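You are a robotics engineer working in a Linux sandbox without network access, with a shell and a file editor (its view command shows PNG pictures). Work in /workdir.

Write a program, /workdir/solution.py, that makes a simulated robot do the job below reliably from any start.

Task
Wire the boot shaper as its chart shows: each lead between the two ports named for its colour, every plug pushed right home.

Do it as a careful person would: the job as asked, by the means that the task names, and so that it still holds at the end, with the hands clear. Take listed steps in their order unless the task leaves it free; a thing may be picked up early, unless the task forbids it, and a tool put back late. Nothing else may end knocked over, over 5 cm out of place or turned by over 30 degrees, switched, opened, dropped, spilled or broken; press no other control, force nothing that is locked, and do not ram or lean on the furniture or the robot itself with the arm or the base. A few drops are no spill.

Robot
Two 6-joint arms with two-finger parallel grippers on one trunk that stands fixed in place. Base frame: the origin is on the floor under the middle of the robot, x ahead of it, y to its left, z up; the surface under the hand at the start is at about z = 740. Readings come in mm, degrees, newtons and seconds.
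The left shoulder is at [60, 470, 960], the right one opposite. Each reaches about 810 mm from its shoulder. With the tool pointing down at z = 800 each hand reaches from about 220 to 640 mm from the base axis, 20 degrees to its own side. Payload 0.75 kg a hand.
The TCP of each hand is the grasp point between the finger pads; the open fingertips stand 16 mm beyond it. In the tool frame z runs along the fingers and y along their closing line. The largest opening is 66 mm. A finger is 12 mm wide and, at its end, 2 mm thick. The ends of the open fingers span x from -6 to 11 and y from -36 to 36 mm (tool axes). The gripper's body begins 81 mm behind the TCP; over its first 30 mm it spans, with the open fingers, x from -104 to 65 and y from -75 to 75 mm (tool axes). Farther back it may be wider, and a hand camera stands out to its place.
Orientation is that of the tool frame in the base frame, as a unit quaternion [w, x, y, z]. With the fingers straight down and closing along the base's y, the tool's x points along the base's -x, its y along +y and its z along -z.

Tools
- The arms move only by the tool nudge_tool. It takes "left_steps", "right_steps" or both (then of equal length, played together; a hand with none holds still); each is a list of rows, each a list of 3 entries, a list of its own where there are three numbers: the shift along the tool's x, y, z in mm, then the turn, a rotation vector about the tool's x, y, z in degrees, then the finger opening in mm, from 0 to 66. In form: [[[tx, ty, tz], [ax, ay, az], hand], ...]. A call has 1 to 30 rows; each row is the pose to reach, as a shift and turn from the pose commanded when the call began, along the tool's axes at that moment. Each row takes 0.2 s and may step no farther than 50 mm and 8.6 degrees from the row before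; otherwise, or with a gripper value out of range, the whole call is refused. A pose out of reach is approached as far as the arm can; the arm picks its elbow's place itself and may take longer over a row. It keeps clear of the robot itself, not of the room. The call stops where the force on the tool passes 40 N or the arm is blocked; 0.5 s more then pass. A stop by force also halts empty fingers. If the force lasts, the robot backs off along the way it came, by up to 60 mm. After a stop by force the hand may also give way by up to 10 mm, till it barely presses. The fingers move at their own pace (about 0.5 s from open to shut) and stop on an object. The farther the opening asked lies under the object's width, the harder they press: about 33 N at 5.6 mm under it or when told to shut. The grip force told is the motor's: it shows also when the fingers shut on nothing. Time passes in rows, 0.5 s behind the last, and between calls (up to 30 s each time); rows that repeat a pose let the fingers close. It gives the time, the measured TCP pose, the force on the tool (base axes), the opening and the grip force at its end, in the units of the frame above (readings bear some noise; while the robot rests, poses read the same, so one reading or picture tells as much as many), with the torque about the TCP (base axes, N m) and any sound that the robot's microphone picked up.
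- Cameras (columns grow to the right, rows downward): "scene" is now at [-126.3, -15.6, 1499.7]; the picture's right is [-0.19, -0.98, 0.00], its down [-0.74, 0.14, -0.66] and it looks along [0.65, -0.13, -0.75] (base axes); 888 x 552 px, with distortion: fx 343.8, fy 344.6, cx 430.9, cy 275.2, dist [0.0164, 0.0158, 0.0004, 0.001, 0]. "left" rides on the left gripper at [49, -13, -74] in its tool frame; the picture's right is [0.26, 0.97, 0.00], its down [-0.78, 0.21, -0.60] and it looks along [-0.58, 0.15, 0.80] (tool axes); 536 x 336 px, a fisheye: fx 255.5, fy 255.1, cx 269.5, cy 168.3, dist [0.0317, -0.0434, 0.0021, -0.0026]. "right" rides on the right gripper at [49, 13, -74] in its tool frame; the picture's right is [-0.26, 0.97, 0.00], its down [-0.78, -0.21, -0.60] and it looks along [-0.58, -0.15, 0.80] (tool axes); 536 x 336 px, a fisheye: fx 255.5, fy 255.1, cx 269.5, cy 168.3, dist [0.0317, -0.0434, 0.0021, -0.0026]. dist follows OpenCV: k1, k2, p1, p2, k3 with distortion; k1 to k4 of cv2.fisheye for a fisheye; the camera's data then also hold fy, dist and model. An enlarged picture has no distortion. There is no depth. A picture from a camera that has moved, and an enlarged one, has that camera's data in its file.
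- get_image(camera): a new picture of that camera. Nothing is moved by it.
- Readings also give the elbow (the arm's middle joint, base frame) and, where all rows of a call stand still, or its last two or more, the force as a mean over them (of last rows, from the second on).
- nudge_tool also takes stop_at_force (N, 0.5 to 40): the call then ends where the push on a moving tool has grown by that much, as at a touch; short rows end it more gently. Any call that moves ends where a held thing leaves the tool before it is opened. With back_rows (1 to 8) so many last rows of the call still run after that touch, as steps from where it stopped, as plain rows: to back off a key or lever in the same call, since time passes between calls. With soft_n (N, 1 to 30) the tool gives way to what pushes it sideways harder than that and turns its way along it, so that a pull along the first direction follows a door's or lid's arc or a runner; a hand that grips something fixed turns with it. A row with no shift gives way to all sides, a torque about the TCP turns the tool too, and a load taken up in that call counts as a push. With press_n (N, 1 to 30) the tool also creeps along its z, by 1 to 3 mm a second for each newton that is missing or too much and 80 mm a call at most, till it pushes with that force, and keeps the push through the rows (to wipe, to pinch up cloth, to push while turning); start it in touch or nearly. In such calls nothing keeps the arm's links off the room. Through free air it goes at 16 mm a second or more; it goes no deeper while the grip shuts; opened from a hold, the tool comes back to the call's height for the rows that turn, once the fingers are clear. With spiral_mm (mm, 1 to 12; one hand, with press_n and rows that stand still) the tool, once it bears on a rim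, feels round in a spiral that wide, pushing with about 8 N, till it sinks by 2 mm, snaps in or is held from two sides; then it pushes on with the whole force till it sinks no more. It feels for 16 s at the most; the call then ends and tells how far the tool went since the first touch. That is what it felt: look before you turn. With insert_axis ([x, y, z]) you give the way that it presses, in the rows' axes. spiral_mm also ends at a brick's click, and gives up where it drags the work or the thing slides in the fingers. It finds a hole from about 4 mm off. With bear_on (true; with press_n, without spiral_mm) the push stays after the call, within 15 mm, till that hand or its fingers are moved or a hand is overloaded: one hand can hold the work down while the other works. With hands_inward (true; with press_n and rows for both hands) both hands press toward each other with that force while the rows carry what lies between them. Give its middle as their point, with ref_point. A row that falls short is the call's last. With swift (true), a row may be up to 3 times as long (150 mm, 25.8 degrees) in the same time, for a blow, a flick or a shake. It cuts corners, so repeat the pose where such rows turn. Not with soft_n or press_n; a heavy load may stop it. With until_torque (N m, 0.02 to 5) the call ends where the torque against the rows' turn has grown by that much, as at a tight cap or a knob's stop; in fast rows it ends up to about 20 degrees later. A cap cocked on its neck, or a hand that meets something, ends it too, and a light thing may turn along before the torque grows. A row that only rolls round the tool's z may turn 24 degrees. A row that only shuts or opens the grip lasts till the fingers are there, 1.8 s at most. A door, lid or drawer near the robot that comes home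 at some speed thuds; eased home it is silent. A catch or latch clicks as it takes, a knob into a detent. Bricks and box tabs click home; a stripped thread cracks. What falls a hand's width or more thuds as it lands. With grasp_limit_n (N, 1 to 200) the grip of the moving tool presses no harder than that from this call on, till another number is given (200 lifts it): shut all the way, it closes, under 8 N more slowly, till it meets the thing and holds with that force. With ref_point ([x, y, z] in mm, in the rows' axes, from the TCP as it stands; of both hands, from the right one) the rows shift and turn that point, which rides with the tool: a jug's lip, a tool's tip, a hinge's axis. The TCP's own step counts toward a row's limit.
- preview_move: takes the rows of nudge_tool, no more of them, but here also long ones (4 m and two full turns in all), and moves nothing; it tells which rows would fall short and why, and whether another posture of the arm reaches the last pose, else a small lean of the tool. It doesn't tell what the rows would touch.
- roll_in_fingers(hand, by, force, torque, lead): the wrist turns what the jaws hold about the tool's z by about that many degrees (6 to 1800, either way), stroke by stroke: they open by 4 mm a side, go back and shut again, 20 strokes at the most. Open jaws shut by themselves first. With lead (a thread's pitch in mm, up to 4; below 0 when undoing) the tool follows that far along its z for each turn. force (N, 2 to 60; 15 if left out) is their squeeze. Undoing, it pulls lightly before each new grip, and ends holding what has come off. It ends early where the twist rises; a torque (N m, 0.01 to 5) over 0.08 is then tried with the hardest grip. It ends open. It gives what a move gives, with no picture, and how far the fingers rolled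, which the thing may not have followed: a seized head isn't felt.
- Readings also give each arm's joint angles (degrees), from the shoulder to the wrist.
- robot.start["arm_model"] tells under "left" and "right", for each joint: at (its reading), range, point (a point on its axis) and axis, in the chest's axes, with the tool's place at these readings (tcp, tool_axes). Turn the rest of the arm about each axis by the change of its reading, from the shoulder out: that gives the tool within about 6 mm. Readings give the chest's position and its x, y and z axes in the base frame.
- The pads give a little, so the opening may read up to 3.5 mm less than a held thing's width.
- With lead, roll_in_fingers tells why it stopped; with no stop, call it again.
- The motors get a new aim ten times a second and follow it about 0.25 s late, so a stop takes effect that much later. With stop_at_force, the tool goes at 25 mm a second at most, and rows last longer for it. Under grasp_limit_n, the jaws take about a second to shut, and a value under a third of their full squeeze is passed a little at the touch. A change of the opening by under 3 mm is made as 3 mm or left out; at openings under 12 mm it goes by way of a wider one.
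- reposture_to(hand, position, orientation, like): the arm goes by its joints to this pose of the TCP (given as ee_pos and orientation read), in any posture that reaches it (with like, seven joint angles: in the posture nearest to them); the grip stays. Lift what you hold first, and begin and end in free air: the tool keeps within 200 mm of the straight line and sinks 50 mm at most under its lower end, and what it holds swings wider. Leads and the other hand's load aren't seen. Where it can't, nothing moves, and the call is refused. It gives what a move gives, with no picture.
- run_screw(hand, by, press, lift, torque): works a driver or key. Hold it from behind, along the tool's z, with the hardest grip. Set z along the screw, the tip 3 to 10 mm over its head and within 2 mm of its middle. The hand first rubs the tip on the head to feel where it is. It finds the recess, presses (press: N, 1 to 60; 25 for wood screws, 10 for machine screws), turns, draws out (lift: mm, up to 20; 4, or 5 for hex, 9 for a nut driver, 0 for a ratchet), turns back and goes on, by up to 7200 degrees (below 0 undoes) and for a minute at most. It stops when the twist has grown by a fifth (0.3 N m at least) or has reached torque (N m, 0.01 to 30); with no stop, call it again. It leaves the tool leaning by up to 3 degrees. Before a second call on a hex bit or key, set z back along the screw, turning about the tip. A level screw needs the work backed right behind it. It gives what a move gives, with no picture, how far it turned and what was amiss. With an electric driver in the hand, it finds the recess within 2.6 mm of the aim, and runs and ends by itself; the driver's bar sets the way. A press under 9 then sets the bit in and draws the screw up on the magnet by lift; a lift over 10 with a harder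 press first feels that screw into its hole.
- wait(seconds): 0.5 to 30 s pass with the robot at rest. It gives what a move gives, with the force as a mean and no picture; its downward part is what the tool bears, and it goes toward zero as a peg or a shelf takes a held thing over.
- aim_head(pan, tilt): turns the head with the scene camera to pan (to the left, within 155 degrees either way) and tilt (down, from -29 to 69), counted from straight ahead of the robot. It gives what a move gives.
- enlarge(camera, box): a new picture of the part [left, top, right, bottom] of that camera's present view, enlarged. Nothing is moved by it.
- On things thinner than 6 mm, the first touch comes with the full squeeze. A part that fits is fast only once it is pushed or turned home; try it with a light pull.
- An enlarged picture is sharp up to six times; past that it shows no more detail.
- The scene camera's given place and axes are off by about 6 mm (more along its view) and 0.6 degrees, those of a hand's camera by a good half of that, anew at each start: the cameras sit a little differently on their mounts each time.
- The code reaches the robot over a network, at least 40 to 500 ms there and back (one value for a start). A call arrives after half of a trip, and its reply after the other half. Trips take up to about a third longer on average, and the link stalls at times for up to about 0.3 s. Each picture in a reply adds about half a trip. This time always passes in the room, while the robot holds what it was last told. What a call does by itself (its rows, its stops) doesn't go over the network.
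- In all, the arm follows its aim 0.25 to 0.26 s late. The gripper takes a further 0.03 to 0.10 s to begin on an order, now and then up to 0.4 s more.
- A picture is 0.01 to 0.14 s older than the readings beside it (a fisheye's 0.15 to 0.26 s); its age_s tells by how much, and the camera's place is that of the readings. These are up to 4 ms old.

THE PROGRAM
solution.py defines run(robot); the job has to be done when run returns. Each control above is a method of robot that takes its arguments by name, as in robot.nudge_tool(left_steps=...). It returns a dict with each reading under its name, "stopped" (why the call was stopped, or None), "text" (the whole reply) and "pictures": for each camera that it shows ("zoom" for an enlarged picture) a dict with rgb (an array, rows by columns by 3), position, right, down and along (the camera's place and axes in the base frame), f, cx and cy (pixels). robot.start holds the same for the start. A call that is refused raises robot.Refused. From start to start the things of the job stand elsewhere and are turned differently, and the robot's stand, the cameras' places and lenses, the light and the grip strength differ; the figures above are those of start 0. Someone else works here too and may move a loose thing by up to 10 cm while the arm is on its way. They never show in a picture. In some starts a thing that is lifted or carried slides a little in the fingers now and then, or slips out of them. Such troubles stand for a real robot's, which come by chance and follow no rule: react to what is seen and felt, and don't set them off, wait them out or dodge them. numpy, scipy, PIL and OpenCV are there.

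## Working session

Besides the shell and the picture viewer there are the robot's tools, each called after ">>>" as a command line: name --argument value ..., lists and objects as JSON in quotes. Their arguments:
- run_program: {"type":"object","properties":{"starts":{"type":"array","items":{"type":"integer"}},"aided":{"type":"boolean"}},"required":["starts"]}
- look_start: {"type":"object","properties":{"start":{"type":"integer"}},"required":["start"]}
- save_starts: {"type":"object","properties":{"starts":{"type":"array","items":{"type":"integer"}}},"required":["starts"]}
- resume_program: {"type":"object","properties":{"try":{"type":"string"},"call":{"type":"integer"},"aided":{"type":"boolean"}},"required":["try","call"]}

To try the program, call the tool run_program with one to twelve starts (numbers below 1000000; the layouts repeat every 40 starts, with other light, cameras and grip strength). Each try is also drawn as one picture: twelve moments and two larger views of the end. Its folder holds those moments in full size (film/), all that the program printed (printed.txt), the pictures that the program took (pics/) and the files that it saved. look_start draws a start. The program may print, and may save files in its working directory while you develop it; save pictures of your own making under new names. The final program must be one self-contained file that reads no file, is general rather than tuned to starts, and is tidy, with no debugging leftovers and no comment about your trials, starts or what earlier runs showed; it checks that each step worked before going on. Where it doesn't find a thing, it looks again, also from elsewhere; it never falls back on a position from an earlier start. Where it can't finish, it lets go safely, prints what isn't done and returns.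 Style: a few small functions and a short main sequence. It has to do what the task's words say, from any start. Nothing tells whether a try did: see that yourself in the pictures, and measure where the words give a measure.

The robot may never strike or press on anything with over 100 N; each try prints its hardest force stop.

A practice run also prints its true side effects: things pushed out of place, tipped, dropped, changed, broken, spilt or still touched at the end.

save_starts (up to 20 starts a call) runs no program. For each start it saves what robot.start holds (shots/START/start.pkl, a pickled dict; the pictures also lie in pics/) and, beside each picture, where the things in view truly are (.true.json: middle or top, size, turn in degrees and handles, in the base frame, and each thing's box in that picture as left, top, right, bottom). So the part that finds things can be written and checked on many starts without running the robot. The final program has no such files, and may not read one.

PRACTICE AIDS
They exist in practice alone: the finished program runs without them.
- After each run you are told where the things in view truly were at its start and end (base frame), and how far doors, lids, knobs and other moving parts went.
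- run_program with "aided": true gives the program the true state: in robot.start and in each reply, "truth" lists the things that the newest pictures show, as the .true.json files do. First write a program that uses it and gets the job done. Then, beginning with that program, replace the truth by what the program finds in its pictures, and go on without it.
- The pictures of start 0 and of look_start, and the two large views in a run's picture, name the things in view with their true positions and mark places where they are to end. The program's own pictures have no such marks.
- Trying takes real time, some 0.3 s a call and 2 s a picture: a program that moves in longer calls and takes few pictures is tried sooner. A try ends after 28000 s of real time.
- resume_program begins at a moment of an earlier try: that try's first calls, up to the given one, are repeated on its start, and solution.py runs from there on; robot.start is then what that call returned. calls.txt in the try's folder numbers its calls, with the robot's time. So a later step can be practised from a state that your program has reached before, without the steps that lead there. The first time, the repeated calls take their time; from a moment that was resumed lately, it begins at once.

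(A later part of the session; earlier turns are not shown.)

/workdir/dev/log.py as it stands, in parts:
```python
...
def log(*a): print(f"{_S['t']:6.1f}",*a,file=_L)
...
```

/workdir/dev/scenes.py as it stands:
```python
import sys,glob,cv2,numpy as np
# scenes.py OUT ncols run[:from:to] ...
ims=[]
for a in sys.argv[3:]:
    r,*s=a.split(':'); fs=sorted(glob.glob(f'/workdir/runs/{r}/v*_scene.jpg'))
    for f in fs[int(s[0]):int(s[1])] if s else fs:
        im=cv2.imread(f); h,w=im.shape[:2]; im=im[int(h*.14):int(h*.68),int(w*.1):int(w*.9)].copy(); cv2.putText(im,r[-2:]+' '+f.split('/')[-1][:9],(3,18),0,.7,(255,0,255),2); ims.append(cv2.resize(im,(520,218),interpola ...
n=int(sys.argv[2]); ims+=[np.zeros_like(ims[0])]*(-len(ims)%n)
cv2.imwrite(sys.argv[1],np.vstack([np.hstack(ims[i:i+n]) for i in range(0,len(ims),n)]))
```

>>> run_program --starts '[66,73,34,37,44,46,48,49,52,58,62,71]' --aided true

```text
start 66: the program ran to its end; ended at 1187 s after 606 calls; force stops 1, the hardest at 40 N; side effects: none; picture: runs/036_start66/film.png
truly, at the start (base frame, mm): red lead middle [468.0, 316.0, 743.0]; red plug middle [376.0, 441.0, 747.0], turned -53.0 degrees; red plug middle [469.0, 159.0, 747.0], turned -116.0 degrees; green lead middle [378.0, -275.0, 744.0]; green plug middle [328.0, -137.0, 746.0], turned 4.0 degrees; green plug middle [335.0, -416.0, 746.0], turned 155.0 degrees; black lead middle [498.0, 352.0, 744.0]; black plug middle [480.0, 499.0, 746.0], turned -74.0 degrees; black plug middle [416.0, 228.0, 746.0], turned 171.0 degrees; yellow lead middle [450.0, -182.0, 743.0]; yellow plug middle [472.0, -34.0, 746.0], turned -27.0 degrees; yellow plug middle [344.0, -288.0, 746.0], turned -3.0 degrees; blue lead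 middle [498.0, -272.0, 744.0]; blue plug middle [421.0, -138.0, 747.0], turned -26.0 degrees; blue plug middle [485.0, -427.0, 747.0], turned -113.0 degrees
truly, at the end (base frame, mm): red lead middle [591.0, 219.0, 833.0]; red plug middle [579.0, 290.0, 789.0], turned 3.0 degrees; red plug middle [582.0, 112.0, 789.0], turned 180.0 degrees; green lead middle [560.0, 126.0, 823.0]; green plug middle [582.0, 56.0, 797.0], turned -14.0 degrees; green plug middle [579.0, 234.0, 797.0], turned 179.0 degrees; black lead middle [505.0, 23.0, 856.0]; black plug middle [582.0, 0.0, 797.0], turned -23.0 degrees; black plug middle [394.0, 0.0, 797.0], turned -4.0 degrees; yellow lead middle [609.0, -148.0, 838.0]; yellow plug middle [582.0, -56.0, 797.0], turned 12.0 degrees; yellow plug middle [579.0, -234.0, 797.0], turned 179.0 degrees; blue lead middle [587.0, -202.0, 869.0]; blue plug middle [579.0, -290.0, 789.0], turned 174.0 degrees; blue plug middle [582.0, -112.0, 789.0], turned -179.0 degrees; pressure stud middle [317.0, 681.0, 758.0], turned -90.0 degrees
truly, parts that move: spares box lid flap turns from 90 (shut) to 0 (open) degrees: 0 at the start, 0 to 0 on the way, 0 at the end

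start 73: the program ran to its end; ended at 1452 s after 799 calls; force stops 4, the hardest at 41 N; side effects: none; picture: runs/036_start73/film.png
truly, at the start (base frame, mm): red lead middle [454.0, 300.0, 743.0]; red plug middle [364.0, 428.0, 747.0], turned -54.0 degrees; red plug middle [447.0, 144.0, 747.0], turned -106.0 degrees; green lead middle [471.0, -205.0, 745.0]; green plug middle [480.0, -58.0, 746.0], turned -45.0 degrees; green plug middle [371.0, -310.0, 746.0], turned 162.0 degrees; black lead middle [388.0, 398.0, 744.0]; black plug middle [348.0, 541.0, 746.0], turned -71.0 degrees; black plug middle [327.0, 262.0, 746.0], turned 171.0 degrees; yellow lead middle [335.0, -237.0, 743.0]; yellow plug middle [296.0, -95.0, 746.0], turned -14.0 degrees; yellow plug middle [280.0, -374.0, 746.0], turned -178.0 degrees; blue lead middle [472.0, -197.0, 744.0]; blue plug middle [392.0, -66.0, 747.0], turned -121.0 degrees; blue plug middle [446.0, -349.0, 747.0], turned -8.0 degrees
truly, at the end (base frame, mm): red lead middle [595.0, 248.0, 820.0]; red plug middle [579.0, 340.0, 789.0], turned 139.0 degrees; red plug middle [582.0, 162.0, 789.0], turned 174.0 degrees; green lead middle [588.0, 200.0, 823.0]; green plug middle [582.0, 106.0, 797.0], turned -9.0 degrees; green plug middle [579.0, 284.0, 797.0], turned 23.0 degrees; black lead middle [505.0, 87.0, 828.0]; black plug middle [582.0, 50.0, 797.0], turned 166.0 degrees; black plug middle [394.0, 50.0, 797.0], turned -78.0 degrees; yellow lead middle [603.0, -95.0, 835.0]; yellow plug middle [582.0, -6.0, 797.0], turned 16.0 degrees; yellow plug middle [579.0, -184.0, 797.0], turned 179.0 degrees; blue lead middle [586.0, -157.0, 813.0]; blue plug middle [579.0, -240.0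, 789.0], turned -3.0 degrees; blue plug middle [582.0, -62.0, 789.0], turned 11.0 degrees; spares box lid flap middle [472.0, -627.0, 741.0], turned to 0.0 degrees (shut 90.0, open 0.0)
truly, parts that move: spares box lid flap turns from 90 (shut) to 0 (open) degrees: 0 at the start, 0 to 0 on the way, 0 at the end

start 34: the program ran to its end; ended at 1006 s after 514 calls; force stops 43, the hardest at 49 N; side effects: red lead is still touched; picture: runs/036_start34/film.png
truly, at the start (base frame, mm): red lead middle [399.0, 233.0, 745.0]; red plug middle [452.0, 378.0, 747.0], turned -140.0 degrees; red plug middle [439.0, 82.0, 747.0], turned -41.0 degrees; green lead middle [373.0, -299.0, 743.0]; green plug middle [337.0, -156.0, 746.0], turned -99.0 degrees; green plug middle [316.0, -435.0, 746.0], turned -120.0 degrees; black lead middle [405.0, 227.0, 743.0]; black plug middle [399.0, 376.0, 746.0], turned -34.0 degrees; black plug middle [314.0, 109.0, 746.0], turned 178.0 degrees; yellow lead middle [380.0, -436.0, 744.0]; yellow plug middle [350.0, -292.0, 746.0], turned -98.0 degrees; yellow plug middle [319.0, -570.0, 746.0], turned -44.0 degrees; blue lead middle [498.0, -364.0, 765.0]; blue plug middle [420.0, -234.0, 747.0], turned -22.0 degrees; blue plug middle [530.0, -509.0, 747.0], turned 56.0 degrees
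truly, at the end (base frame, mm): red lead middle [479.0, 175.0, 865.0]; red plug middle [531.0, 63.0, 791.0], turned -29.0 degrees; red plug middle [528.0, 240.0, 790.0], turned -21.0 degrees; green lead middle [449.0, 190.0, 816.0]; green plug middle [377.0, 96.0, 746.0], turned -144.0 degrees; green plug middle [529.0, 184.0, 798.0], turned 177.0 degrees; black lead middle [401.0, 225.0, 743.0]; black plug middle [399.0, 376.0, 746.0], turned -36.0 degrees; black plug middle [308.0, 106.0, 746.0], turned 100.0 degrees; yellow lead middle [521.0, -226.0, 828.0]; yellow plug middle [532.0, -106.0, 797.0], turned 179.0 degrees; yellow plug middle [529.0, -284.0, 797.0], turned 172.0 degrees; blue lead middle [513.0, -235.0, 821.0]; blue plug middle [529.0, -340.0, 789.0], turned -3.0 degrees; blue plug middle [532.0, -162.0, 789.0], turned -179.0 degrees; thumb nut middle [347.0, 619.0, 747.0], turned -90.0 degrees
truly, parts that move: spares box lid flap turns from 90 (shut) to 0 (open) degrees: 0 at the start, 0 to 0 on the way, 0 at the end
Not done: the green lead is not home in PROBE L.
Not done: the black lead is not home in START SWITCH OUT.
Not done: the black lead is not home in START.
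CRASH _S['cell']; c.clear()
                  ~~~~~~~^^
  File "solution.py", line 754, in clear
    self.park(arm)
    ~~~~~~~~~^^^^^
  File "solution.py", line 748, in park
    self.travel(arm, pose)
    ~~~~~~~~~~~^^^^^^^^^^^
  File "solution.py", line 742, in travel
    arm.follow(routes[min(routes, key=cost)], step=45.0)
    ~~~~~~~~~~^^^^^^^^^^^^^^^^^^^^^^^^^^^^^^^^^^^^^^^^^^
  File "solution.py", line 1639, in g
    try: r=f(*a,**k)
           ~^^^^^^^^
  File "solution.py", line 590, in follow
    raise Trouble(f"the {self.hand} arm was held up")
<run_path>.Trouble: the left arm was held up

start 37: the program ran to its end; ended at 1008 s after 568 calls; force stops 0; side effects: none; picture: runs/036_start37/film.png
truly, at the start (base frame, mm): red lead middle [398.0, 306.0, 746.0]; red plug middle [369.0, 449.0, 747.0], turned -126.0 degrees; red plug middle [409.0, 156.0, 747.0], turned -44.0 degrees; green lead middle [405.0, -103.0, 756.0]; green plug middle [374.0, 41.0, 746.0], turned 143.0 degrees; green plug middle [349.0, -238.0, 746.0], turned 178.0 degrees; black lead middle [280.0, 345.0, 743.0]; black plug middle [226.0, 484.0, 746.0], turned -14.0 degrees; black plug middle [233.0, 204.0, 746.0], turned -163.0 degrees; yellow lead middle [256.0, -156.0, 743.0]; yellow plug middle [196.0, -21.0, 746.0], turned -9.0 degrees; yellow plug middle [224.0, -300.0, 746.0], turned -165.0 degrees; blue lead middle [443.0, -298.0, 743.0]; blue plug middle [392.0, -143.0, 747.0], turned 134.0 degrees; blue plug middle [419.0, -438.0, 747.0], turned -111.0 degrees
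truly, at the end (base frame, mm): red lead middle [485.0, 253.0, 866.0]; red plug middle [479.0, 340.0, 789.0], turned 15.0 degrees; red plug middle [482.0, 162.0, 789.0], turned -173.0 degrees; green lead middle [483.0, 184.0, 872.0]; green plug middle [482.0, 106.0, 797.0], turned 4.0 degrees; green plug middle [479.0, 284.0, 797.0], turned -166.0 degrees; black lead middle [379.0, 59.0, 886.0]; black plug middle [482.0, 50.0, 798.0], turned 2.0 degrees; black plug middle [294.0, 50.0, 797.0], turned 8.0 degrees; yellow lead middle [486.0, -72.0, 834.0]; yellow plug middle [482.0, -6.0, 797.0], turned 95.0 degrees; yellow plug middle [479.0, -184.0, 797.0], turned 175.0 degrees; blue lead middle [474.0, -154.0, 823.0]; blue plug middle [479.0, -240.0, 789.0], turned -99.0 degrees; blue plug middle [482.0, -62.0, 789.0], turned 180.0 degrees; spares box lid flap middle [372.0, -627.0, 741.0], turned to 0.0 degrees (shut 90.0, open 0.0)
truly, parts that move: spares box lid flap turns from 90 (shut) to 0 (open) degrees: 0 at the start, 0 to 0 on the way, 0 at the end

start 44: the program ran to its end; ended at 935 s after 506 calls; force stops 1, the hardest at 40 N; side effects: none; picture: runs/036_start44/film.png
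truly, at the start (base frame, mm): red lead middle [493.0, 268.0, 743.0]; red plug middle [416.0, 393.0, 747.0], turned -32.0 degrees; red plug middle [505.0, 111.0, 747.0], turned -100.0 degrees; green lead middle [402.0, -261.0, 744.0]; green plug middle [368.0, -117.0, 746.0], turned -173.0 degrees; green plug middle [343.0, -396.0, 746.0], turned -165.0 degrees; black lead middle [363.0, 196.0, 743.0]; black plug middle [339.0, 343.0, 746.0], turned -26.0 degrees; black plug middle [287.0, 68.0, 746.0], turned -175.0 degrees; yellow lead middle [358.0, -346.0, 743.0]; yellow plug middle [316.0, -205.0, 746.0], turned -12.0 degrees; yellow plug middle [307.0, -485.0, 746.0], turned -177.0 degrees; blue lead middle [521.0, -176.0, 743.0]; blue plug middle [493.0, -21.0, 747.0], turned -76.0 degrees; blue plug middle [530.0, -314.0, 747.0], turned -103.0 degrees
truly, at the end (base frame, mm): red lead middle [615.0, 216.0, 865.0]; red plug middle [579.0, 290.0, 789.0], turned 2.0 degrees; red plug middle [582.0, 112.0, 789.0], turned 178.0 degrees; green lead middle [560.0, 122.0, 821.0]; green plug middle [582.0, 56.0, 797.0], turned -14.0 degrees; green plug middle [579.0, 234.0, 797.0], turned -179.0 degrees; black lead middle [505.0, 40.0, 848.0]; black plug middle [394.0, 0.0, 797.0], turned 6.0 degrees; black plug middle [582.0, 0.0, 797.0], turned 156.0 degrees; yellow lead middle [620.0, -143.0, 863.0]; yellow plug middle [582.0, -56.0, 797.0], turned 12.0 degrees; yellow plug middle [579.0, -234.0, 797.0], turned -180.0 degrees; blue lead middle [602.0, -199.0, 852.0]; blue plug middle [582.0, -112.0, 789.0], turned 2.0 degrees; blue plug middle [579.0, -290.0, 789.0], turned 167.0 degrees; pressure stud middle [317.0, 681.0, 758.0], turned -90.0 degrees
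truly, parts that move: spares box lid flap turns from 90 (shut) to 0 (open) degrees: 0 at the start, 0 to 0 on the way, 0 at the end

start 46: the program ran to its end; ended at 1312 s after 736 calls; force stops 5, the hardest at 40 N; side effects: none; picture: runs/036_start46/film.png
truly, at the start (base frame, mm): red lead middle [510.0, 397.0, 743.0]; red plug middle [475.0, 541.0, 747.0], turned -38.0 degrees; red plug middle [455.0, 246.0, 747.0], turned -93.0 degrees; green lead middle [499.0, -184.0, 749.0]; green plug middle [460.0, -39.0, 746.0], turned -95.0 degrees; green plug middle [461.0, -318.0, 746.0], turned -49.0 degrees; black lead middle [334.0, 339.0, 743.0]; black plug middle [295.0, 483.0, 746.0], turned -20.0 degrees; black plug middle [272.0, 204.0, 746.0], turned -169.0 degrees; yellow lead middle [383.0, -86.0, 743.0]; yellow plug middle [457.0, 40.0, 746.0], turned 163.0 degrees; yellow plug middle [391.0, -232.0, 746.0], turned -8.0 degrees; blue lead middle [474.0, -269.0, 747.0]; blue plug middle [455.0, -125.0, 747.0], turned -131.0 degrees; blue plug middle [572.0, -397.0, 747.0], turned 47.0 degrees
truly, at the end (base frame, mm): red lead middle [585.0, 261.0, 820.0]; red plug middle [582.0, 162.0, 789.0], turned -3.0 degrees; red plug middle [579.0, 340.0, 789.0], turned 13.0 degrees; green lead middle [553.0, 181.0, 828.0]; green plug middle [582.0, 106.0, 797.0], turned -4.0 degrees; green plug middle [579.0, 284.0, 797.0], turned -176.0 degrees; black lead middle [503.0, 15.0, 836.0]; black plug middle [582.0, 50.0, 797.0], turned -13.0 degrees; black plug middle [394.0, 50.0, 797.0], turned 93.0 degrees; yellow lead middle [594.0, -101.0, 838.0]; yellow plug middle [579.0, -184.0, 798.0], turned 1.0 degrees; yellow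 plug middle [582.0, -6.0, 797.0], turned 28.0 degrees; blue lead middle [601.0, -137.0, 836.0]; blue plug middle [579.0, -240.0, 789.0], turned 4.0 degrees; blue plug middle [582.0, -62.0, 789.0], turned -167.0 degrees; spares box lid flap middle [472.0, -627.0, 741.0], turned to 0.0 degrees (shut 90.0, open 0.0)
truly, parts that move: spares box lid flap turns from 90 (shut) to 0 (open) degrees: 0 at the start, 0 to 0 on the way, 0 at the end

start 48: the program ran to its end; ended at 1245 s after 630 calls; force stops 11, the hardest at 50 N; side effects: none; picture: runs/036_start48/film.png
truly, at the start (base frame, mm): red lead middle [402.0, 312.0, 746.0]; red plug middle [410.0, 464.0, 747.0], turned -126.0 degrees; red plug middle [486.0, 178.0, 747.0], turned 51.0 degrees; green lead middle [456.0, -246.0, 746.0]; green plug middle [375.0, -126.0, 746.0], turned 64.0 degrees; green plug middle [452.0, -395.0, 746.0], turned -149.0 degrees; black lead middle [406.0, 498.0, 743.0]; black plug middle [325.0, 624.0, 746.0], turned 0.0 degrees; black plug middle [388.0, 351.0, 746.0], turned 152.0 degrees; yellow lead middle [328.0, -204.0, 743.0]; yellow plug middle [268.0, -69.0, 746.0], turned -9.0 degrees; yellow plug middle [295.0, -348.0, 746.0], turned -165.0 degrees; blue lead middle [484.0, -221.0, 751.0]; blue plug middle [447.0, -102.0, 747.0], turned 153.0 degrees; blue plug middle [531.0, -386.0, 747.0], turned 4.0 degrees
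truly, at the end (base frame, mm): red lead middle [539.0, 184.0, 816.0]; red plug middle [532.0, 212.0, 789.0], turned -5.0 degrees; red plug middle [499.0, 270.0, 751.0], turned 120.0 degrees; green lead middle [536.0, 237.0, 822.0]; green plug middle [532.0, 156.0, 797.0], turned 177.0 degrees; black lead middle [405.0, 498.0, 743.0]; black plug middle [325.0, 624.0, 746.0], turned 1.0 degrees; black plug middle [388.0, 351.0, 746.0], turned -154.0 degrees; yellow lead middle [542.0, -33.0, 829.0]; yellow plug middle [532.0, 44.0, 797.0], turned 22.0 degrees; yellow plug middle [529.0, -134.0, 797.0], turned 175.0 degrees; blue lead middle [523.0, -97.0, 835.0]; blue plug middle [529.0, -190.0, 789.0], turned -3.0 degrees; blue plug middle [532.0, -12.0, 789.0], turned 155.0 degrees; spares box lid flap middle [422.0, -577.0, 741.0], turned to 0.0 degrees (shut 90.0, open 0.0); spares box left lid wing middle [294.0, -677.0, 741.0], turned to 0.0 degrees (shut 90.0, open 0.0)
truly, parts that move: spares box lid flap turns from 90 (shut) to 0 (open) degrees: 0 at the start, 0 to 0 on the way, 0 at the end; spares box left lid wing turns from 90 (shut) to 0 (open) degrees: 0 at the start, 0 to 0 on the way, 0 at the end

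start 49: the program ran to its end; ended at 1284 s after 620 calls; force stops 2, the hardest at 40 N; side effects: none; picture: runs/036_start49/film.png
truly, at the start (base frame, mm): red lead middle [442.0, 223.0, 743.0]; red plug middle [396.0, 365.0, 747.0], turned -60.0 degrees; red plug middle [445.0, 73.0, 747.0], turned -56.0 degrees; green lead middle [445.0, -289.0, 743.0]; green plug middle [399.0, -148.0, 746.0], turned -22.0 degrees; green plug middle [401.0, -429.0, 746.0], turned -164.0 degrees; black lead middle [312.0, 175.0, 743.0]; black plug middle [288.0, 322.0, 746.0], turned -26.0 degrees; black plug middle [237.0, 47.0, 746.0], turned -175.0 degrees; yellow lead middle [281.0, -204.0, 743.0]; yellow plug middle [242.0, -62.0, 746.0], turned -15.0 degrees; yellow plug middle [227.0, -341.0, 746.0], turned -177.0 degrees; blue lead middle [390.0, -312.0, 743.0]; blue plug middle [341.0, -165.0, 747.0], turned -56.0 degrees; blue plug middle [347.0, -461.0, 747.0], turned -123.0 degrees
truly, at the end (base frame, mm): red lead middle [554.0, 155.0, 868.0]; red plug middle [529.0, 240.0, 789.0], turned 17.0 degrees; red plug middle [532.0, 62.0, 789.0], turned -179.0 degrees; green lead middle [518.0, 73.0, 815.0]; green plug middle [529.0, 184.0, 797.0], turned -173.0 degrees; green plug middle [532.0, 6.0, 797.0], turned -159.0 degrees; black lead middle [464.0, -29.0, 827.0]; black plug middle [344.0, -50.0, 797.0], turned -91.0 degrees; black plug middle [532.0, -50.0, 797.0], turned 151.0 degrees; yellow lead middle [544.0, -196.0, 827.0]; yellow plug middle [532.0, -106.0, 797.0], turned -1.0 degrees; yellow plug middle [529.0, -284.0, 797.0], turned 176.0 degrees; blue lead middle [552.0, -270.0, 870.0]; blue plug middle [529.0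, -340.0, 789.0], turned 75.0 degrees; blue plug middle [532.0, -162.0, 789.0], turned -180.0 degrees; pressure stud middle [267.0, 631.0, 758.0], turned -90.0 degrees
truly, parts that move: spares box lid flap turns from 90 (shut) to 0 (open) degrees: 0 at the start, 0 to 0 on the way, 0 at the end

start 52: the program ran to its end; ended at 1308 s after 588 calls; force stops 1, the hardest at 45 N; side effects: none; picture: runs/036_start52/film.png
truly, at the start (base frame, mm): red lead middle [406.0, 380.0, 748.0]; red plug middle [440.0, 531.0, 747.0], turned -111.0 degrees; red plug middle [355.0, 248.0, 747.0], turned -107.0 degrees; green lead middle [399.0, -111.0, 744.0]; green plug middle [429.0, 43.0, 746.0], turned 98.0 degrees; green plug middle [313.0, -212.0, 746.0], turned 39.0 degrees; black lead middle [270.0, 370.0, 743.0]; black plug middle [239.0, 516.0, 746.0], turned -23.0 degrees; black plug middle [201.0, 239.0, 746.0], turned -173.0 degrees; yellow lead middle [258.0, -152.0, 743.0]; yellow plug middle [206.0, -14.0, 746.0], turned -9.0 degrees; yellow plug middle [216.0, -293.0, 746.0], turned -172.0 degrees; blue lead middle [409.0, -201.0, 743.0]; blue plug middle [423.0, -64.0, 747.0], turned -106.0 degrees; blue plug middle [387.0, -358.0, 747.0], turned -120.0 degrees
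truly, at the end (base frame, mm): red lead middle [471.0, 293.0, 845.0]; red plug middle [482.0, 212.0, 789.0], turned -2.0 degrees; red plug middle [479.0, 390.0, 789.0], turned -44.0 degrees; green lead middle [480.0, 231.0, 828.0]; green plug middle [482.0, 156.0, 797.0], turned 1.0 degrees; black lead middle [339.0, 318.0, 743.0]; black plug middle [291.0, 442.0, 746.0], turned -27.0 degrees; black plug middle [248.0, 220.0, 746.0], turned 26.0 degrees; yellow lead middle [518.0, -41.0, 864.0]; yellow plug middle [482.0, 44.0, 797.0], turned 24.0 degrees; yellow plug middle [479.0, -134.0, 797.0], turned -179.0 degrees; blue lead middle [480.0, 132.0, 830.0]; blue plug middle [490.0, 261.0, 774.0], turned -108.0 degrees; blue plug middle [482.0, -12.0, 789.0], turned 162.0 degrees; spares box lid flap middle [372.0, -577.0, 741.0], turned to 0.0 degrees (shut 90.0, open 0.0); spares box left lid wing middle [244.0, -677.0, 741.0], turned to 0.0 degrees (shut 90.0, open 0.0)
truly, parts that move: spares box lid flap turns from 90 (shut) to 0 (open) degrees: 0 at the start, 0 to 0 on the way, 0 at the end; spares box left lid wing turns from 90 (shut) to 0 (open) degrees: 0 at the start, 0 to 0 on the way, 0 at the end; spares box lid turns from 90 (shut) to 0 (open) degrees: 0 at the start, 0 to 0 on the way, 0 at the end

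start 58: the program ran to its end; ended at 954 s after 483 calls; force stops 0; side effects: none; picture: runs/036_start58/film.png
truly, at the start (base frame, mm): red lead middle [476.0, 376.0, 756.0]; red plug middle [472.0, 542.0, 747.0], turned 147.0 degrees; red plug middle [468.0, 246.0, 747.0], turned 158.0 degrees; green lead middle [340.0, -225.0, 743.0]; green plug middle [304.0, -81.0, 746.0], turned 57.0 degrees; green plug middle [283.0, -360.0, 746.0], turned -178.0 degrees; black lead middle [413.0, 392.0, 743.0]; black plug middle [402.0, 540.0, 746.0], turned -31.0 degrees; black plug middle [327.0, 270.0, 746.0], turned 180.0 degrees; yellow lead middle [297.0, -153.0, 746.0]; yellow plug middle [258.0, -9.0, 746.0], turned 91.0 degrees; yellow plug middle [247.0, -289.0, 746.0], turned -103.0 degrees; blue lead middle [460.0, -244.0, 749.0]; blue plug middle [400.0, -117.0, 747.0], turned 40.0 degrees; blue plug middle [478.0, -402.0, 747.0], turned 132.0 degrees
truly, at the end (base frame, mm): red lead middle [525.0, 284.0, 826.0]; red plug middle [532.0, 162.0, 789.0], turned -1.0 degrees; red plug middle [529.0, 340.0, 789.0], turned -174.0 degrees; green lead middle [548.0, 199.0, 879.0]; green plug middle [529.0, 284.0, 797.0], turned 0.0 degrees; green plug middle [532.0, 106.0, 797.0], turned 90.0 degrees; black lead middle [468.0, 56.0, 821.0]; black plug middle [532.0, 50.0, 797.0], turned -6.0 degrees; black plug middle [344.0, 50.0, 797.0], turned -87.0 degrees; yellow lead middle [527.0, -126.0, 841.0]; yellow plug middle [529.0, -184.0, 797.0], turned -5.0 degrees; yellow plug middle [532.0, -6.0, 798.0], turned -161.0 degrees; blue lead middle [532.0, -143.0, 851.0]; blue plug middle [529.0, -240.0, 789.0], turned 178.0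 degrees; blue plug middle [532.0, -62.0, 789.0], turned -179.0 degrees; spares box lid flap middle [422.0, -627.0, 741.0], turned to 0.0 degrees (shut 90.0, open 0.0)
truly, parts that move: spares box lid flap turns from 90 (shut) to 0 (open) degrees: 0 at the start, 0 to 0 on the way, 0 at the end

start 62: the program ran to its end; ended at 1079 s after 537 calls; force stops 2, the hardest at 40 N; side effects: none; picture: runs/036_start62/film.png
truly, at the start (base frame, mm): red lead middle [463.0, 193.0, 743.0]; red plug middle [399.0, 336.0, 747.0], turned -58.0 degrees; red plug middle [425.0, 41.0, 747.0], turned -117.0 degrees; green lead middle [433.0, -361.0, 743.0]; green plug middle [483.0, -224.0, 746.0], turned 151.0 degrees; green plug middle [468.0, -504.0, 746.0], turned 11.0 degrees; black lead middle [327.0, 158.0, 743.0]; black plug middle [274.0, 298.0, 746.0], turned -14.0 degrees; black plug middle [279.0, 18.0, 746.0], turned -164.0 degrees; yellow lead middle [461.0, -220.0, 743.0]; yellow plug middle [461.0, -72.0, 746.0], turned -30.0 degrees; yellow plug middle [372.0, -337.0, 746.0], turned 167.0 degrees; blue lead middle [485.0, -295.0, 748.0]; blue plug middle [525.0, -146.0, 747.0], turned -139.0 degrees; blue plug middle [529.0, -442.0, 747.0], turned -15.0 degrees
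truly, at the end (base frame, mm): red lead middle [575.0, 156.0, 847.0]; red plug middle [582.0, 62.0, 789.0], turned -12.0 degrees; red plug middle [579.0, 240.0, 789.0], turned 2.0 degrees; green lead middle [559.0, 92.0, 852.0]; green plug middle [579.0, 184.0, 797.0], turned 179.0 degrees; green plug middle [582.0, 6.0, 798.0], turned -158.0 degrees; black lead middle [511.0, -35.0, 823.0]; black plug middle [394.0, -50.0, 797.0], turned -96.0 degrees; black plug middle [582.0, -50.0, 798.0], turned 131.0 degrees; yellow lead middle [628.0, -194.0, 845.0]; yellow plug middle [582.0, -106.0, 797.0], turned 7.0 degrees; yellow plug middle [579.0, -284.0, 797.0], turned -177.0 degrees; blue lead middle [576.0, -247.0, 828.0]; blue plug middle [579.0, -340.0, 789.0], turned 75.0 degrees; blue plug middle [582.0, -162.0, 789.0], turned -176.0 degrees; pressure stud middle [317.0, 631.0, 758.0], turned -90.0 degrees
truly, parts that move: spares box lid flap turns from 90 (shut) to 0 (open) degrees: 0 at the start, 0 to 0 on the way, 0 at the end

start 71: the program ran to its end; ended at 980 s after 477 calls; force stops 1, the hardest at 43 N; side effects: none; picture: runs/036_start71/film.png
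truly, at the start (base frame, mm): red lead middle [470.0, 303.0, 743.0]; red plug middle [408.0, 439.0, 747.0], turned -68.0 degrees; red plug middle [440.0, 144.0, 747.0], turned -93.0 degrees; green lead middle [426.0, -226.0, 743.0]; green plug middle [402.0, -80.0, 746.0], turned -20.0 degrees; green plug middle [358.0, -357.0, 746.0], turned 176.0 degrees; black lead middle [336.0, 296.0, 743.0]; black plug middle [245.0, 414.0, 746.0], turned 2.0 degrees; black plug middle [331.0, 147.0, 746.0], turned -147.0 degrees; yellow lead middle [307.0, -283.0, 743.0]; yellow plug middle [268.0, -140.0, 746.0], turned -18.0 degrees; yellow plug middle [253.0, -420.0, 746.0], turned -174.0 degrees; blue lead middle [476.0, -320.0, 783.0]; blue plug middle [480.0, -173.0, 747.0], turned 28.0 degrees; blue plug middle [512.0, -467.0, 747.0], turned 161.0 degrees
truly, at the end (base frame, mm): red lead middle [549.0, 154.0, 823.0]; red plug middle [532.0, 62.0, 789.0], turned -4.0 degrees; red plug middle [529.0, 240.0, 789.0], turned -90.0 degrees; green lead middle [514.0, 77.0, 816.0]; green plug middle [529.0, 184.0, 797.0], turned 177.0 degrees; green plug middle [532.0, 6.0, 797.0], turned -164.0 degrees; black lead middle [459.0, -10.0, 837.0]; black plug middle [532.0, -50.0, 797.0], turned -29.0 degrees; black plug middle [344.0, -50.0, 797.0], turned 82.0 degrees; yellow lead middle [511.0, -222.0, 840.0]; yellow plug middle [529.0, -284.0, 797.0], turned -9.0 degrees; yellow plug middle [532.0, -106.0, 797.0], turned 174.0 degrees; blue lead middle [510.0, -239.0, 833.0]; blue plug middle [529.0, -340.0, 790.0], turned 84.0 degrees; blue plug middle [532.0, -162.0, 789.0], turned 178.0 degrees; pressure stud middle [267.0, 631.0, 758.0], turned -90.0 degrees
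truly, parts that move: spares box lid flap turns from 90 (shut) to 0 (open) degrees: 0 at the start, 0 to 0 on the way, 0 at the end
```

```bash
cd /workdir && cp -r src tmp/src_036; python dev/sum.py runs/036* | cut -c1-210
```

```text
== runs/036_start34 7/10 D12 D12 P15 P11 P16 R Paa! D11 P213n* P! T! T!* | 1005.6 CRASH Traceback (most recent call last):1005.6 END real 2123
   515 v073 gre L (413,68 y66) t90/0 c0 -> (383,274 y94 p10) LEFTF PROBE askew askew !! the plug lies askew in the fingers
   811 v117 gre L (390,-44 y24) t90/0 c43 -> (401,60 y-106 p10) PROBE L !! it is not where it was seen
   838 v119 gre search search L CABLE (517,119 y-150) t90/0 c64 -> (365,106 y-120) !! the fingers closed to 23.0 mm
   888 v124 gre search search L CABLE (486,131 y-143) t90/0 c26 -> (353,116 y-113) [40N] !! the left arm was held up [40N] !! ouble('the left arm was held up [40N] !! ouble('the left arm was held up [40N] !! ou
== runs/036_start37 10/10 D11 P11 R D11 D13 P11 T D! D11 D12 P11 P12n P20! D12 | 1005.5 END real 2249
   445 v065 yel R (258,-40 y108) t55/0 c13 -> RIGHTF PROBE !! the plug or the port is not to be seen
   808 v123 bla L (354,79 y162) t90/0 c0 -> (336,-112 y-103 p10) START SWITCH OUT e2 p0 !! the plug or the port is not to be seen
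== runs/036_start44 10/10 D13 R P11 P! P! R P11 D14 D12 D11* R P12 P11 D12 D11a | 932.4 END real 1903
   215 v028 gre L (472,-59 y-144) t90/0 c45 -> (476,199 y37 p10) LEFTF PROBE !! there is no room for the hand
   237 v030 gre L (472,-60 y-138) t90/0 c45 -> (476,199 y37 p10) LEFTF PROBE !! there is no room for the hand
== runs/036_start46 10/10 D12 R D11 R D! D! P11 P13 Pn! T D125dndn!* R D19ds!* R P12 P12 D11 P11 | 1309.2 END real 2774
   237 v032 gre L (438,-18 y-120) t55/0 c22 -> LEFTF PROBE !! it is not where it was seen
   257 v034 gre L (438,-18 y-120) t55/0 c64 -> LEFTF PROBE !! the fingers closed to 0.0 mm
   462 v061 blu R (440,-136 y-78) t90/0 c0 -> (324,-200 y-77 p10) HEAT R NECK !! the plug or the port is not to be seen
   577 v072 blu R (410,-185 y-78) t55/0 c0 -> HEAT R [40N] DRAWN False NECK [40N] [40N] [40N] DRAWN False NECK OK e1 p25
   825 v117 yel R (342,-76 y162) t55/0 c0 -> RIGHTF PROBE [40N] DRAWN True SWEEP OK e1 p9
== runs/036_start48 7/10 P17 R P23 D! T D22a P! P!* R! P!* P!* R! D12 D12 R P13 P11 P!* P!* P!* | 1245.3 CAPPED1245.3 END real 2409
   290 v040 gre search search search search L (408,-35 y-90) t55/0 c13 -> LEFTF PROBE !! it is not where it was seen
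   490 v066 red L (495,254 y-114) t72/0 c43 -> (336,297 y126 p10) LEFTF HEAT !! it is not where it was seen
   509 v068 red search search L (485,255 y78) t90/0 c64 -> (336,297 y126 p10) LEFTF HEAT [40N] [40N] !! the plug slipped out of the fingers
   577 v073 red search search L (487,255 y72) t72/0r-24 c86 -> (337,267 y164)
   639 v078 red L (496,261 y78) t90/0 c26 -> (336,297 y126 p10) LEFTF HEAT [40N] [40N] !! the plug slipped out of the fingers
   695 v081 red L (493,260 y78) t90/0 c22 -> (334,296 y126 p10) LEFTF HEAT [40N] [40N] !! the fingers closed to 0.0 mm
   725 v084 red search search L (486,255 y84) t72/0r-24 c40 -> (332,265 y164)
   1162 v140 red L (496,264 y72) t90/0 c26 -> (334,297 y126 p10) LEFTF HEAT [40N] !! the fingers closed to 0.0 mm
   1191 v143 red L (496,263 y72) t90/0 c43 -> (333,296 y126 p10) LEFTF HEAT [40N] [40N] !! the fingers closed to 1.8 mm
   1222 v146 red L (495,262 y72) t90/0 c43 -> (333,295 y126 p10) LEFTF HEAT [40N] [40N] !! the fingers closed to 0.0 mm
== runs/036_start49 10/10 D11 D11* R P11 Daa! P11 D19 R P11* P! Daa! Paa! D12 P11 D11 D11 | 1277.5 END real 2464
   318 v040 red L (448,270 y114) t55/0 c26 -> LEFTF HEAT askew askew !! the plug lies askew in the fingers
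   727 v090 blu R (384,-188 y-156) t90/0 c0 -> (382,-310 y-93 p10) RIGHTF HEAT !! RIGHT FORM HEAT cannot be told from its neighbours
   815 v097 blu R (393,-285 y-120) t55/0 c13 -> RIGHTF HEAT askew askew !! the plug lies askew in the fingers
   881 v102 blu R (393,-277 y-126) t90/0 c0 -> (426,-343 y-78 p10) RIGHTF HEAT askew askew !! the plug lies askew in the fingers
== runs/036_start52 7/10 P12 D12 P21 P12 D11 T D22 ?! ?! ?! ?! ?! ?! D11 ?! ?! ?! ?! ?! ?! ?! ?! ?! ?! ?! ?! ?! ?! T* | 1307.5 CAPPED1307.5 END real 2486
   552 v076 blu search search search !! no way to take the blue lead
   580 v080 blu search search search !! no way to take the blue lead
   610 v084 blu search search search !! no way to take the blue lead
   642 v088 blu search search search !! no way to take the blue lead
   673 v092 blu search search search !! no way to take the blue lead
   704 v096 blu search search search !! no way to take the blue lead
   804 v110 blu search search search search !! no way to take the blue lead
   846 v115 blu search search search search !! no way to take the blue lead
   888 v120 blu search search search !! no way to take the blue lead
   918 v124 blu search search search !! no way to take the blue lead
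   948 v128 blu search search search !! no way to take the blue lead
   980 v132 blu search search search !! no way to take the blue lead
   1012 v136 blu search search search !! no way to take the blue lead
   1043 v140 blu search search search !! no way to take the blue lead
   1073 v144 blu search search search !! no way to take the blue lead
   1106 v148 blu search search search !! no way to take the blue lead
   1136 v152 blu search search search !! no way to take the blue lead
   1167 v156 blu search search search !! no way to take the blue lead
   1199 v160 blu search search search !! no way to take the blue lead
   1229 v164 blu search search search !! no way to take the blue lead
== runs/036_start58 10/10 D11 D11 P14 D215dsdsds! P11 P21 D11 D13 D11 P11 | 949.0 END real 2247
   253 v037 yel R (343,-273 y-144) t55/0 c13 -> PROBE R DRAWN True SWEEP DRAWN True SWEEP DRAWN True SWEEP OK e2 p15
== runs/036_start62 10/10 P12 D11 D12 P11 D11 D11 R! R R P11 P14 D! D18n* P11! | 1073.5 END real 2269
   452 v067 gre R (541,-117 y-108) t90/0r-24 c86 -> (474,-87 y-139) !! there is no room for the hand
   760 v098 bla L (274,23 y-90) t55/0 c13 -> START !! the hand cannot get at the port
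   928 v123 bla search search search search L (473,119 y108) t90/0 c0 -> (431,31 y-103 p10) START SWITCH OUT OK e1 p1
== runs/036_start66 10/10 R* R D12 R P11 R R R R! P11 P13 D12 D11 P13 D11 D11 T! P11 | 1183.2 END real 2299
   484 v042 gre R (496,-77 y-132) t72/180 c13 -> (474,19 y-112) [thud]
   1073 v121 bla L CABLE (256,530 y89) t90/0 c22 -> (431,151 y89) !! it is not where it was seen
== runs/036_start71 10/10 P11* P11 P12 P13 P12 D11 P! R! P! P11! P11 D12 D11 | 973.7 END real 2016
   553 v069 blu R (498,-209 y-78) t90/0 c26 -> (380,-299 y-108 p10) RIGHTF HEAT !! the fingers closed to 21.0 mm
   587 v072 blu R (497,-206 y-78) t72/0r-24 c86 -> (379,-267 y-145) !! it is not where it was seen
   612 v075 blu R (497,-206 y-78) t90/0 c64 -> (379,-297 y-109 p10) RIGHTF HEAT !! there is no room for the hand
   633 v077 blu search search R (513,-208 y-66) t90/0 c64 -> (379,-297 y-109 p10) RIGHTF HEAT OK e1 p1
== runs/036_start73 10/10 R R* D12 R P12 R! R D! D! D! Daa! D11 R D13 D12 P11 D23 R D12 T T D14* R!* ?! ?! R D11 | 1450.3 END real 3288
   293 v035 red L (430,330 y114) t90/0 c0 -> (431,127 y-168) [thud]
   393 v041 gre L (467,72 y-108) t55/0 c13 -> LEFTF PROBE !! it is not where it was seen
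   413 v043 gre L (467,72 y-108) t55/0 c22 -> LEFTF PROBE !! it is not where it was seen
   432 v045 gre L (508,94 y-102) t55/0 c26 -> LEFTF PROBE !! the plug slipped out of the fingers
   478 v048 gre L (499,66 y-108) t55/0 c43 -> LEFTF PROBE askew askew !! the plug lies askew in the fingers
   1202 v149 bla L (577,301 y60) t72/0r23 c56 -> (473,219 y98) [40N] !! the fingers closed to 0.5 mm
   1233 v152 bla search search search search !! no way to take the black lead
   1291 v157 bla search search search search !! no way to take the black lead
```

```bash
cd /workdir && python dev/scenes.py tmp/s.png 3 036_start34:4:14; grep -E "PLAN|TROUBLE|SURVEY|SEARCH|INSERTED" runs/036_start34/log.txt | awk '$1>440 && $1<960' | cut -c1-200 | head -40
```

```text
 446.0 INSERTED HEAT L True true [532, 62, 789]t1 [407, 150, 748]t90
 455.5 SURVEY v070 green (313,-433,746 y-96 p0) (336,-159,746 y84 p0) | true [338, -159, 746]t90 [316, -435, 746]t90
 455.5 PLAN right  (313,-433,746 y-96 p0) t72/0 c0 -> (404,63,746 y73 p-0) 
 515.3 SURVEY v073 green (409,-126,746 y-54 p0) (413,68,746 y66 p0) | true [408, -128, 748]t90 [411, 67, 747]t90
 515.3 PLAN left  (413,68,746 y66 p0) t90/0 c0 -> (383,274,747 y94 p10) LEFT FORM PROBE
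 593.6 TROUBLE Trouble('the plug lies askew in the fingers')
 600.4 SURVEY v078 green (404,293,746 y102 p0) | true [379, -26, 746]t90 [402, 289, 746]t90
 600.4 PLAN left  (404,293,746 y102 p0) t55/0 c0 ->  LEFT FORM PROBE
 655.8 INSERTED LEFT FORM PROBE True true [391, -38, 748]t84 [529, 184, 797]t1
 663.7 SURVEY v088 red (417,156,748 y-156 p0) | true [532, 62, 789]t1 [407, 150, 748]t90
 663.7 PLAN left  (417,156,748 y-156 p0) t90/0 c0 -> (380,91,748 y-100 p10) LEFT FORM HEAT
 802.0 INSERTED LEFT FORM HEAT True true [532, 62, 789]t0 [529, 240, 789]t1
 811.2 SURVEY v117 green (390,-44,746 y24 p-0) | true [393, -45, 746]t90 [529, 184, 797]t0
 811.2 PLAN left  (390,-44,746 y24 p-0) t90/0 c43 -> (401,60,747 y-106 p10) PROBE L
 828.5 TROUBLE Trouble('it is not where it was seen')
 837.8 SURVEY v119 green  | true [393, -45, 746]t90 [529, 184, 797]t0
 844.2 SEARCH v120 green  | true [393, -45, 746]t90 [529, 184, 797]t0
 849.2 SEARCH v121 green (555,133,746 y-24 p0) | true [393, -45, 746]t90 [529, 184, 797]t0
 855.5 PLAN left CABLE (517,119,746 y-150 p-0) t90/0 c64 -> (365,106,748 y-120 p0) 
 878.6 TROUBLE Trouble('the fingers closed to 23.0 mm')
 888.5 SURVEY v124 green  | true [381, -34, 751]t67 [529, 184, 797]t1
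 895.4 SEARCH v125 green  | true [381, -34, 751]t67 [529, 184, 797]t1
 900.8 SEARCH v126 green (554,135,746 y-24 p0) | true [381, -34, 751]t67 [529, 184, 797]t1
 907.6 PLAN left CABLE (486,131,746 y-143 p-0) t90/0 c26 -> (353,116,746 y-113 p0) 
 935.7 TROUBLE Trouble('the left arm was held up')
 937.4 TROUBLE survey Trouble('the left arm was held up')
 939.1 TROUBLE survey Trouble('the left arm was held up')
 940.8 TROUBLE survey Trouble('the left arm was held up')
 942.6 TROUBLE survey Trouble('the left arm was held up')
 944.3 TROUBLE survey Trouble('the left arm was held up')
 946.0 TROUBLE survey Trouble('the left arm was held up')
 947.7 TROUBLE survey Trouble('the left arm was held up')
 949.4 TROUBLE survey Trouble('the left arm was held up')
 951.5 TROUBLE survey Trouble('the left arm was held up')
 953.7 TROUBLE survey Trouble('the left arm was held up')
 955.9 TROUBLE survey Trouble('the left arm was held up')
 957.6 TROUBLE survey Trouble('the left arm was held up')
 959.3 TROUBLE survey Trouble('the left arm was held up')
```

View /workdir/tmp/s.png

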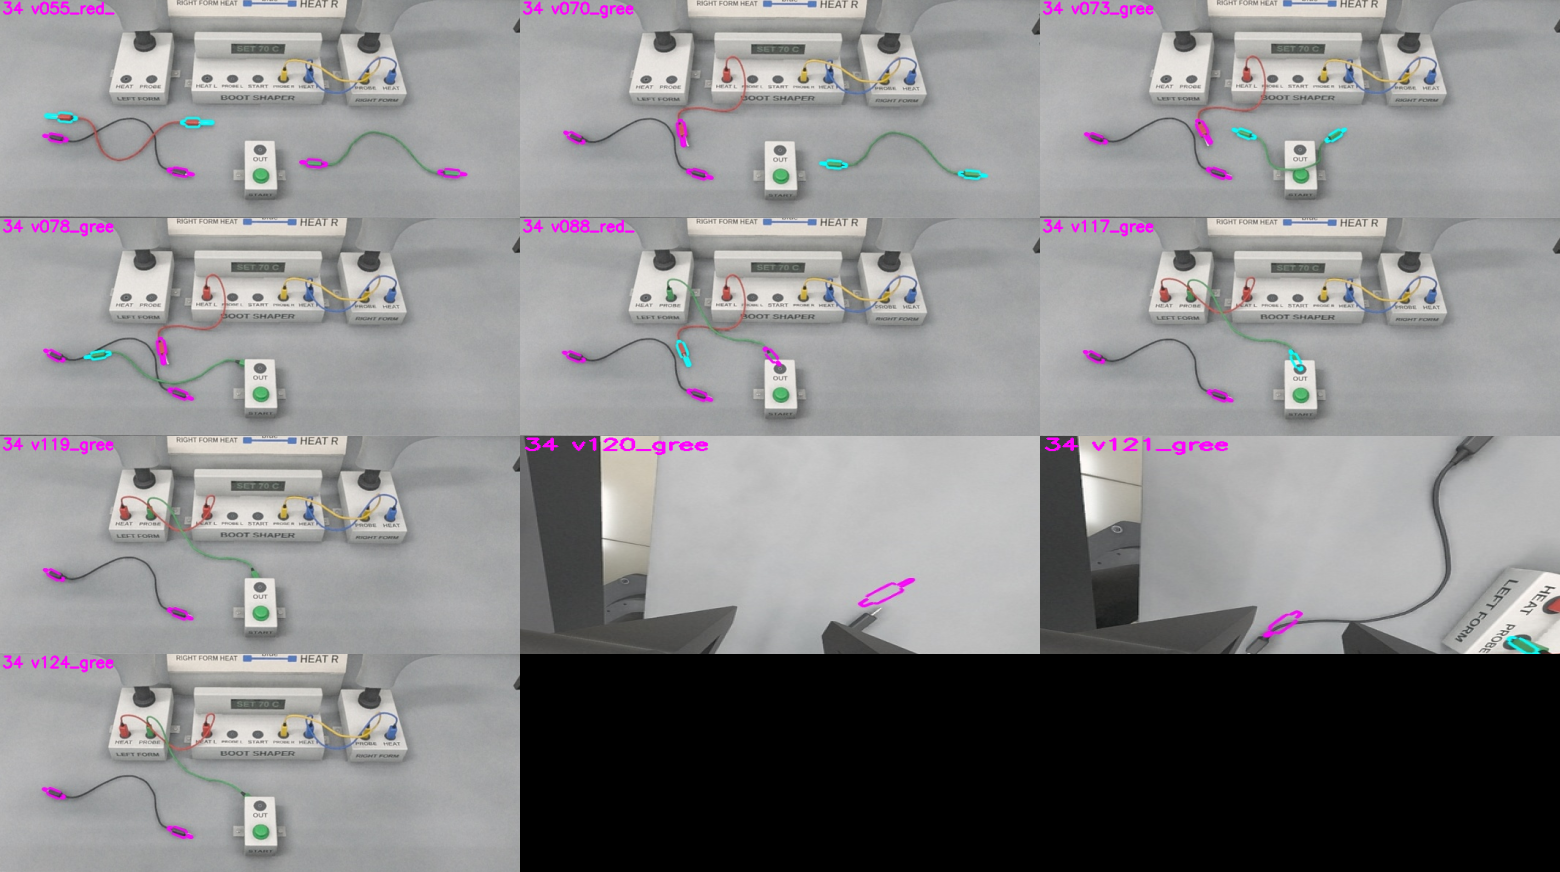

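```bash
cd /workdir && grep SURVEY runs/036_start48/log.txt | awk '{printf "%s:%s ",$1,$3}'; echo; grep SURVEY runs/036_start52/log.txt | head -9 | awk '{printf "%s:%s ",$1,$3}'; cat > dev/surveys.py <<'E'
import sys,glob,cv2,numpy as np,re
# surveys.py OUT ncols run:t0:t1 ...   (head surveys only)
ims=[]
for a in sys.argv[3:]:
    r,t0,t1=a.split(':')
    for l in open(f'/workdir/runs/{r}/log.txt'):
        p=l.split()
        if ' SURVEY ' in l and float(t0)<=float(p[0])<=float(t1):
            im=cv2.imread(glob.glob(f'/workdir/runs/{r}/{p[2]}*.jpg')[0]); h,w=im.shape[:2]; im=im[int(h*.14):int(h*.68),int(w*.14):int(w*.86)].copy()
            cv2.putText(im,f'{r[-2:]} {p[0]} {p[3]}',(3,18),0,.7,(255,0,255),2); ims.append(cv2.resize(im,(520,240),interpolation=cv2.INTER_AREA))
n=int(sys.argv[2]); ims+=[np.zeros_like(ims[0])]*(-len(ims)%n)
cv2.imwrite(sys.argv[1],np.vstack([np.hstack(ims[i:i+n]) for i in range(0,len(ims),n)]))
E
python dev/surveys.py tmp/s.png 3 036_start48:0:520 036_start52:250:560
```

```text
12.7:v003 130.0:v022 190.8:v025 290.3:v040 347.4:v046 396.2:v049 489.8:v066 508.6:v068 576.9:v073 638.9:v078 694.6:v081 724.8:v084 787.4:v089 862.7:v100 934.5:v112 983.5:v115 1077.6:v129 1162.2:v140 1191.1:v143 1221.5:v146 
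12.8:v003 103.9:v014 183.9:v025 276.0:v038 364.3:v050 433.0:v060 476.2:v063 551.9:v076 579.7:v080 
```

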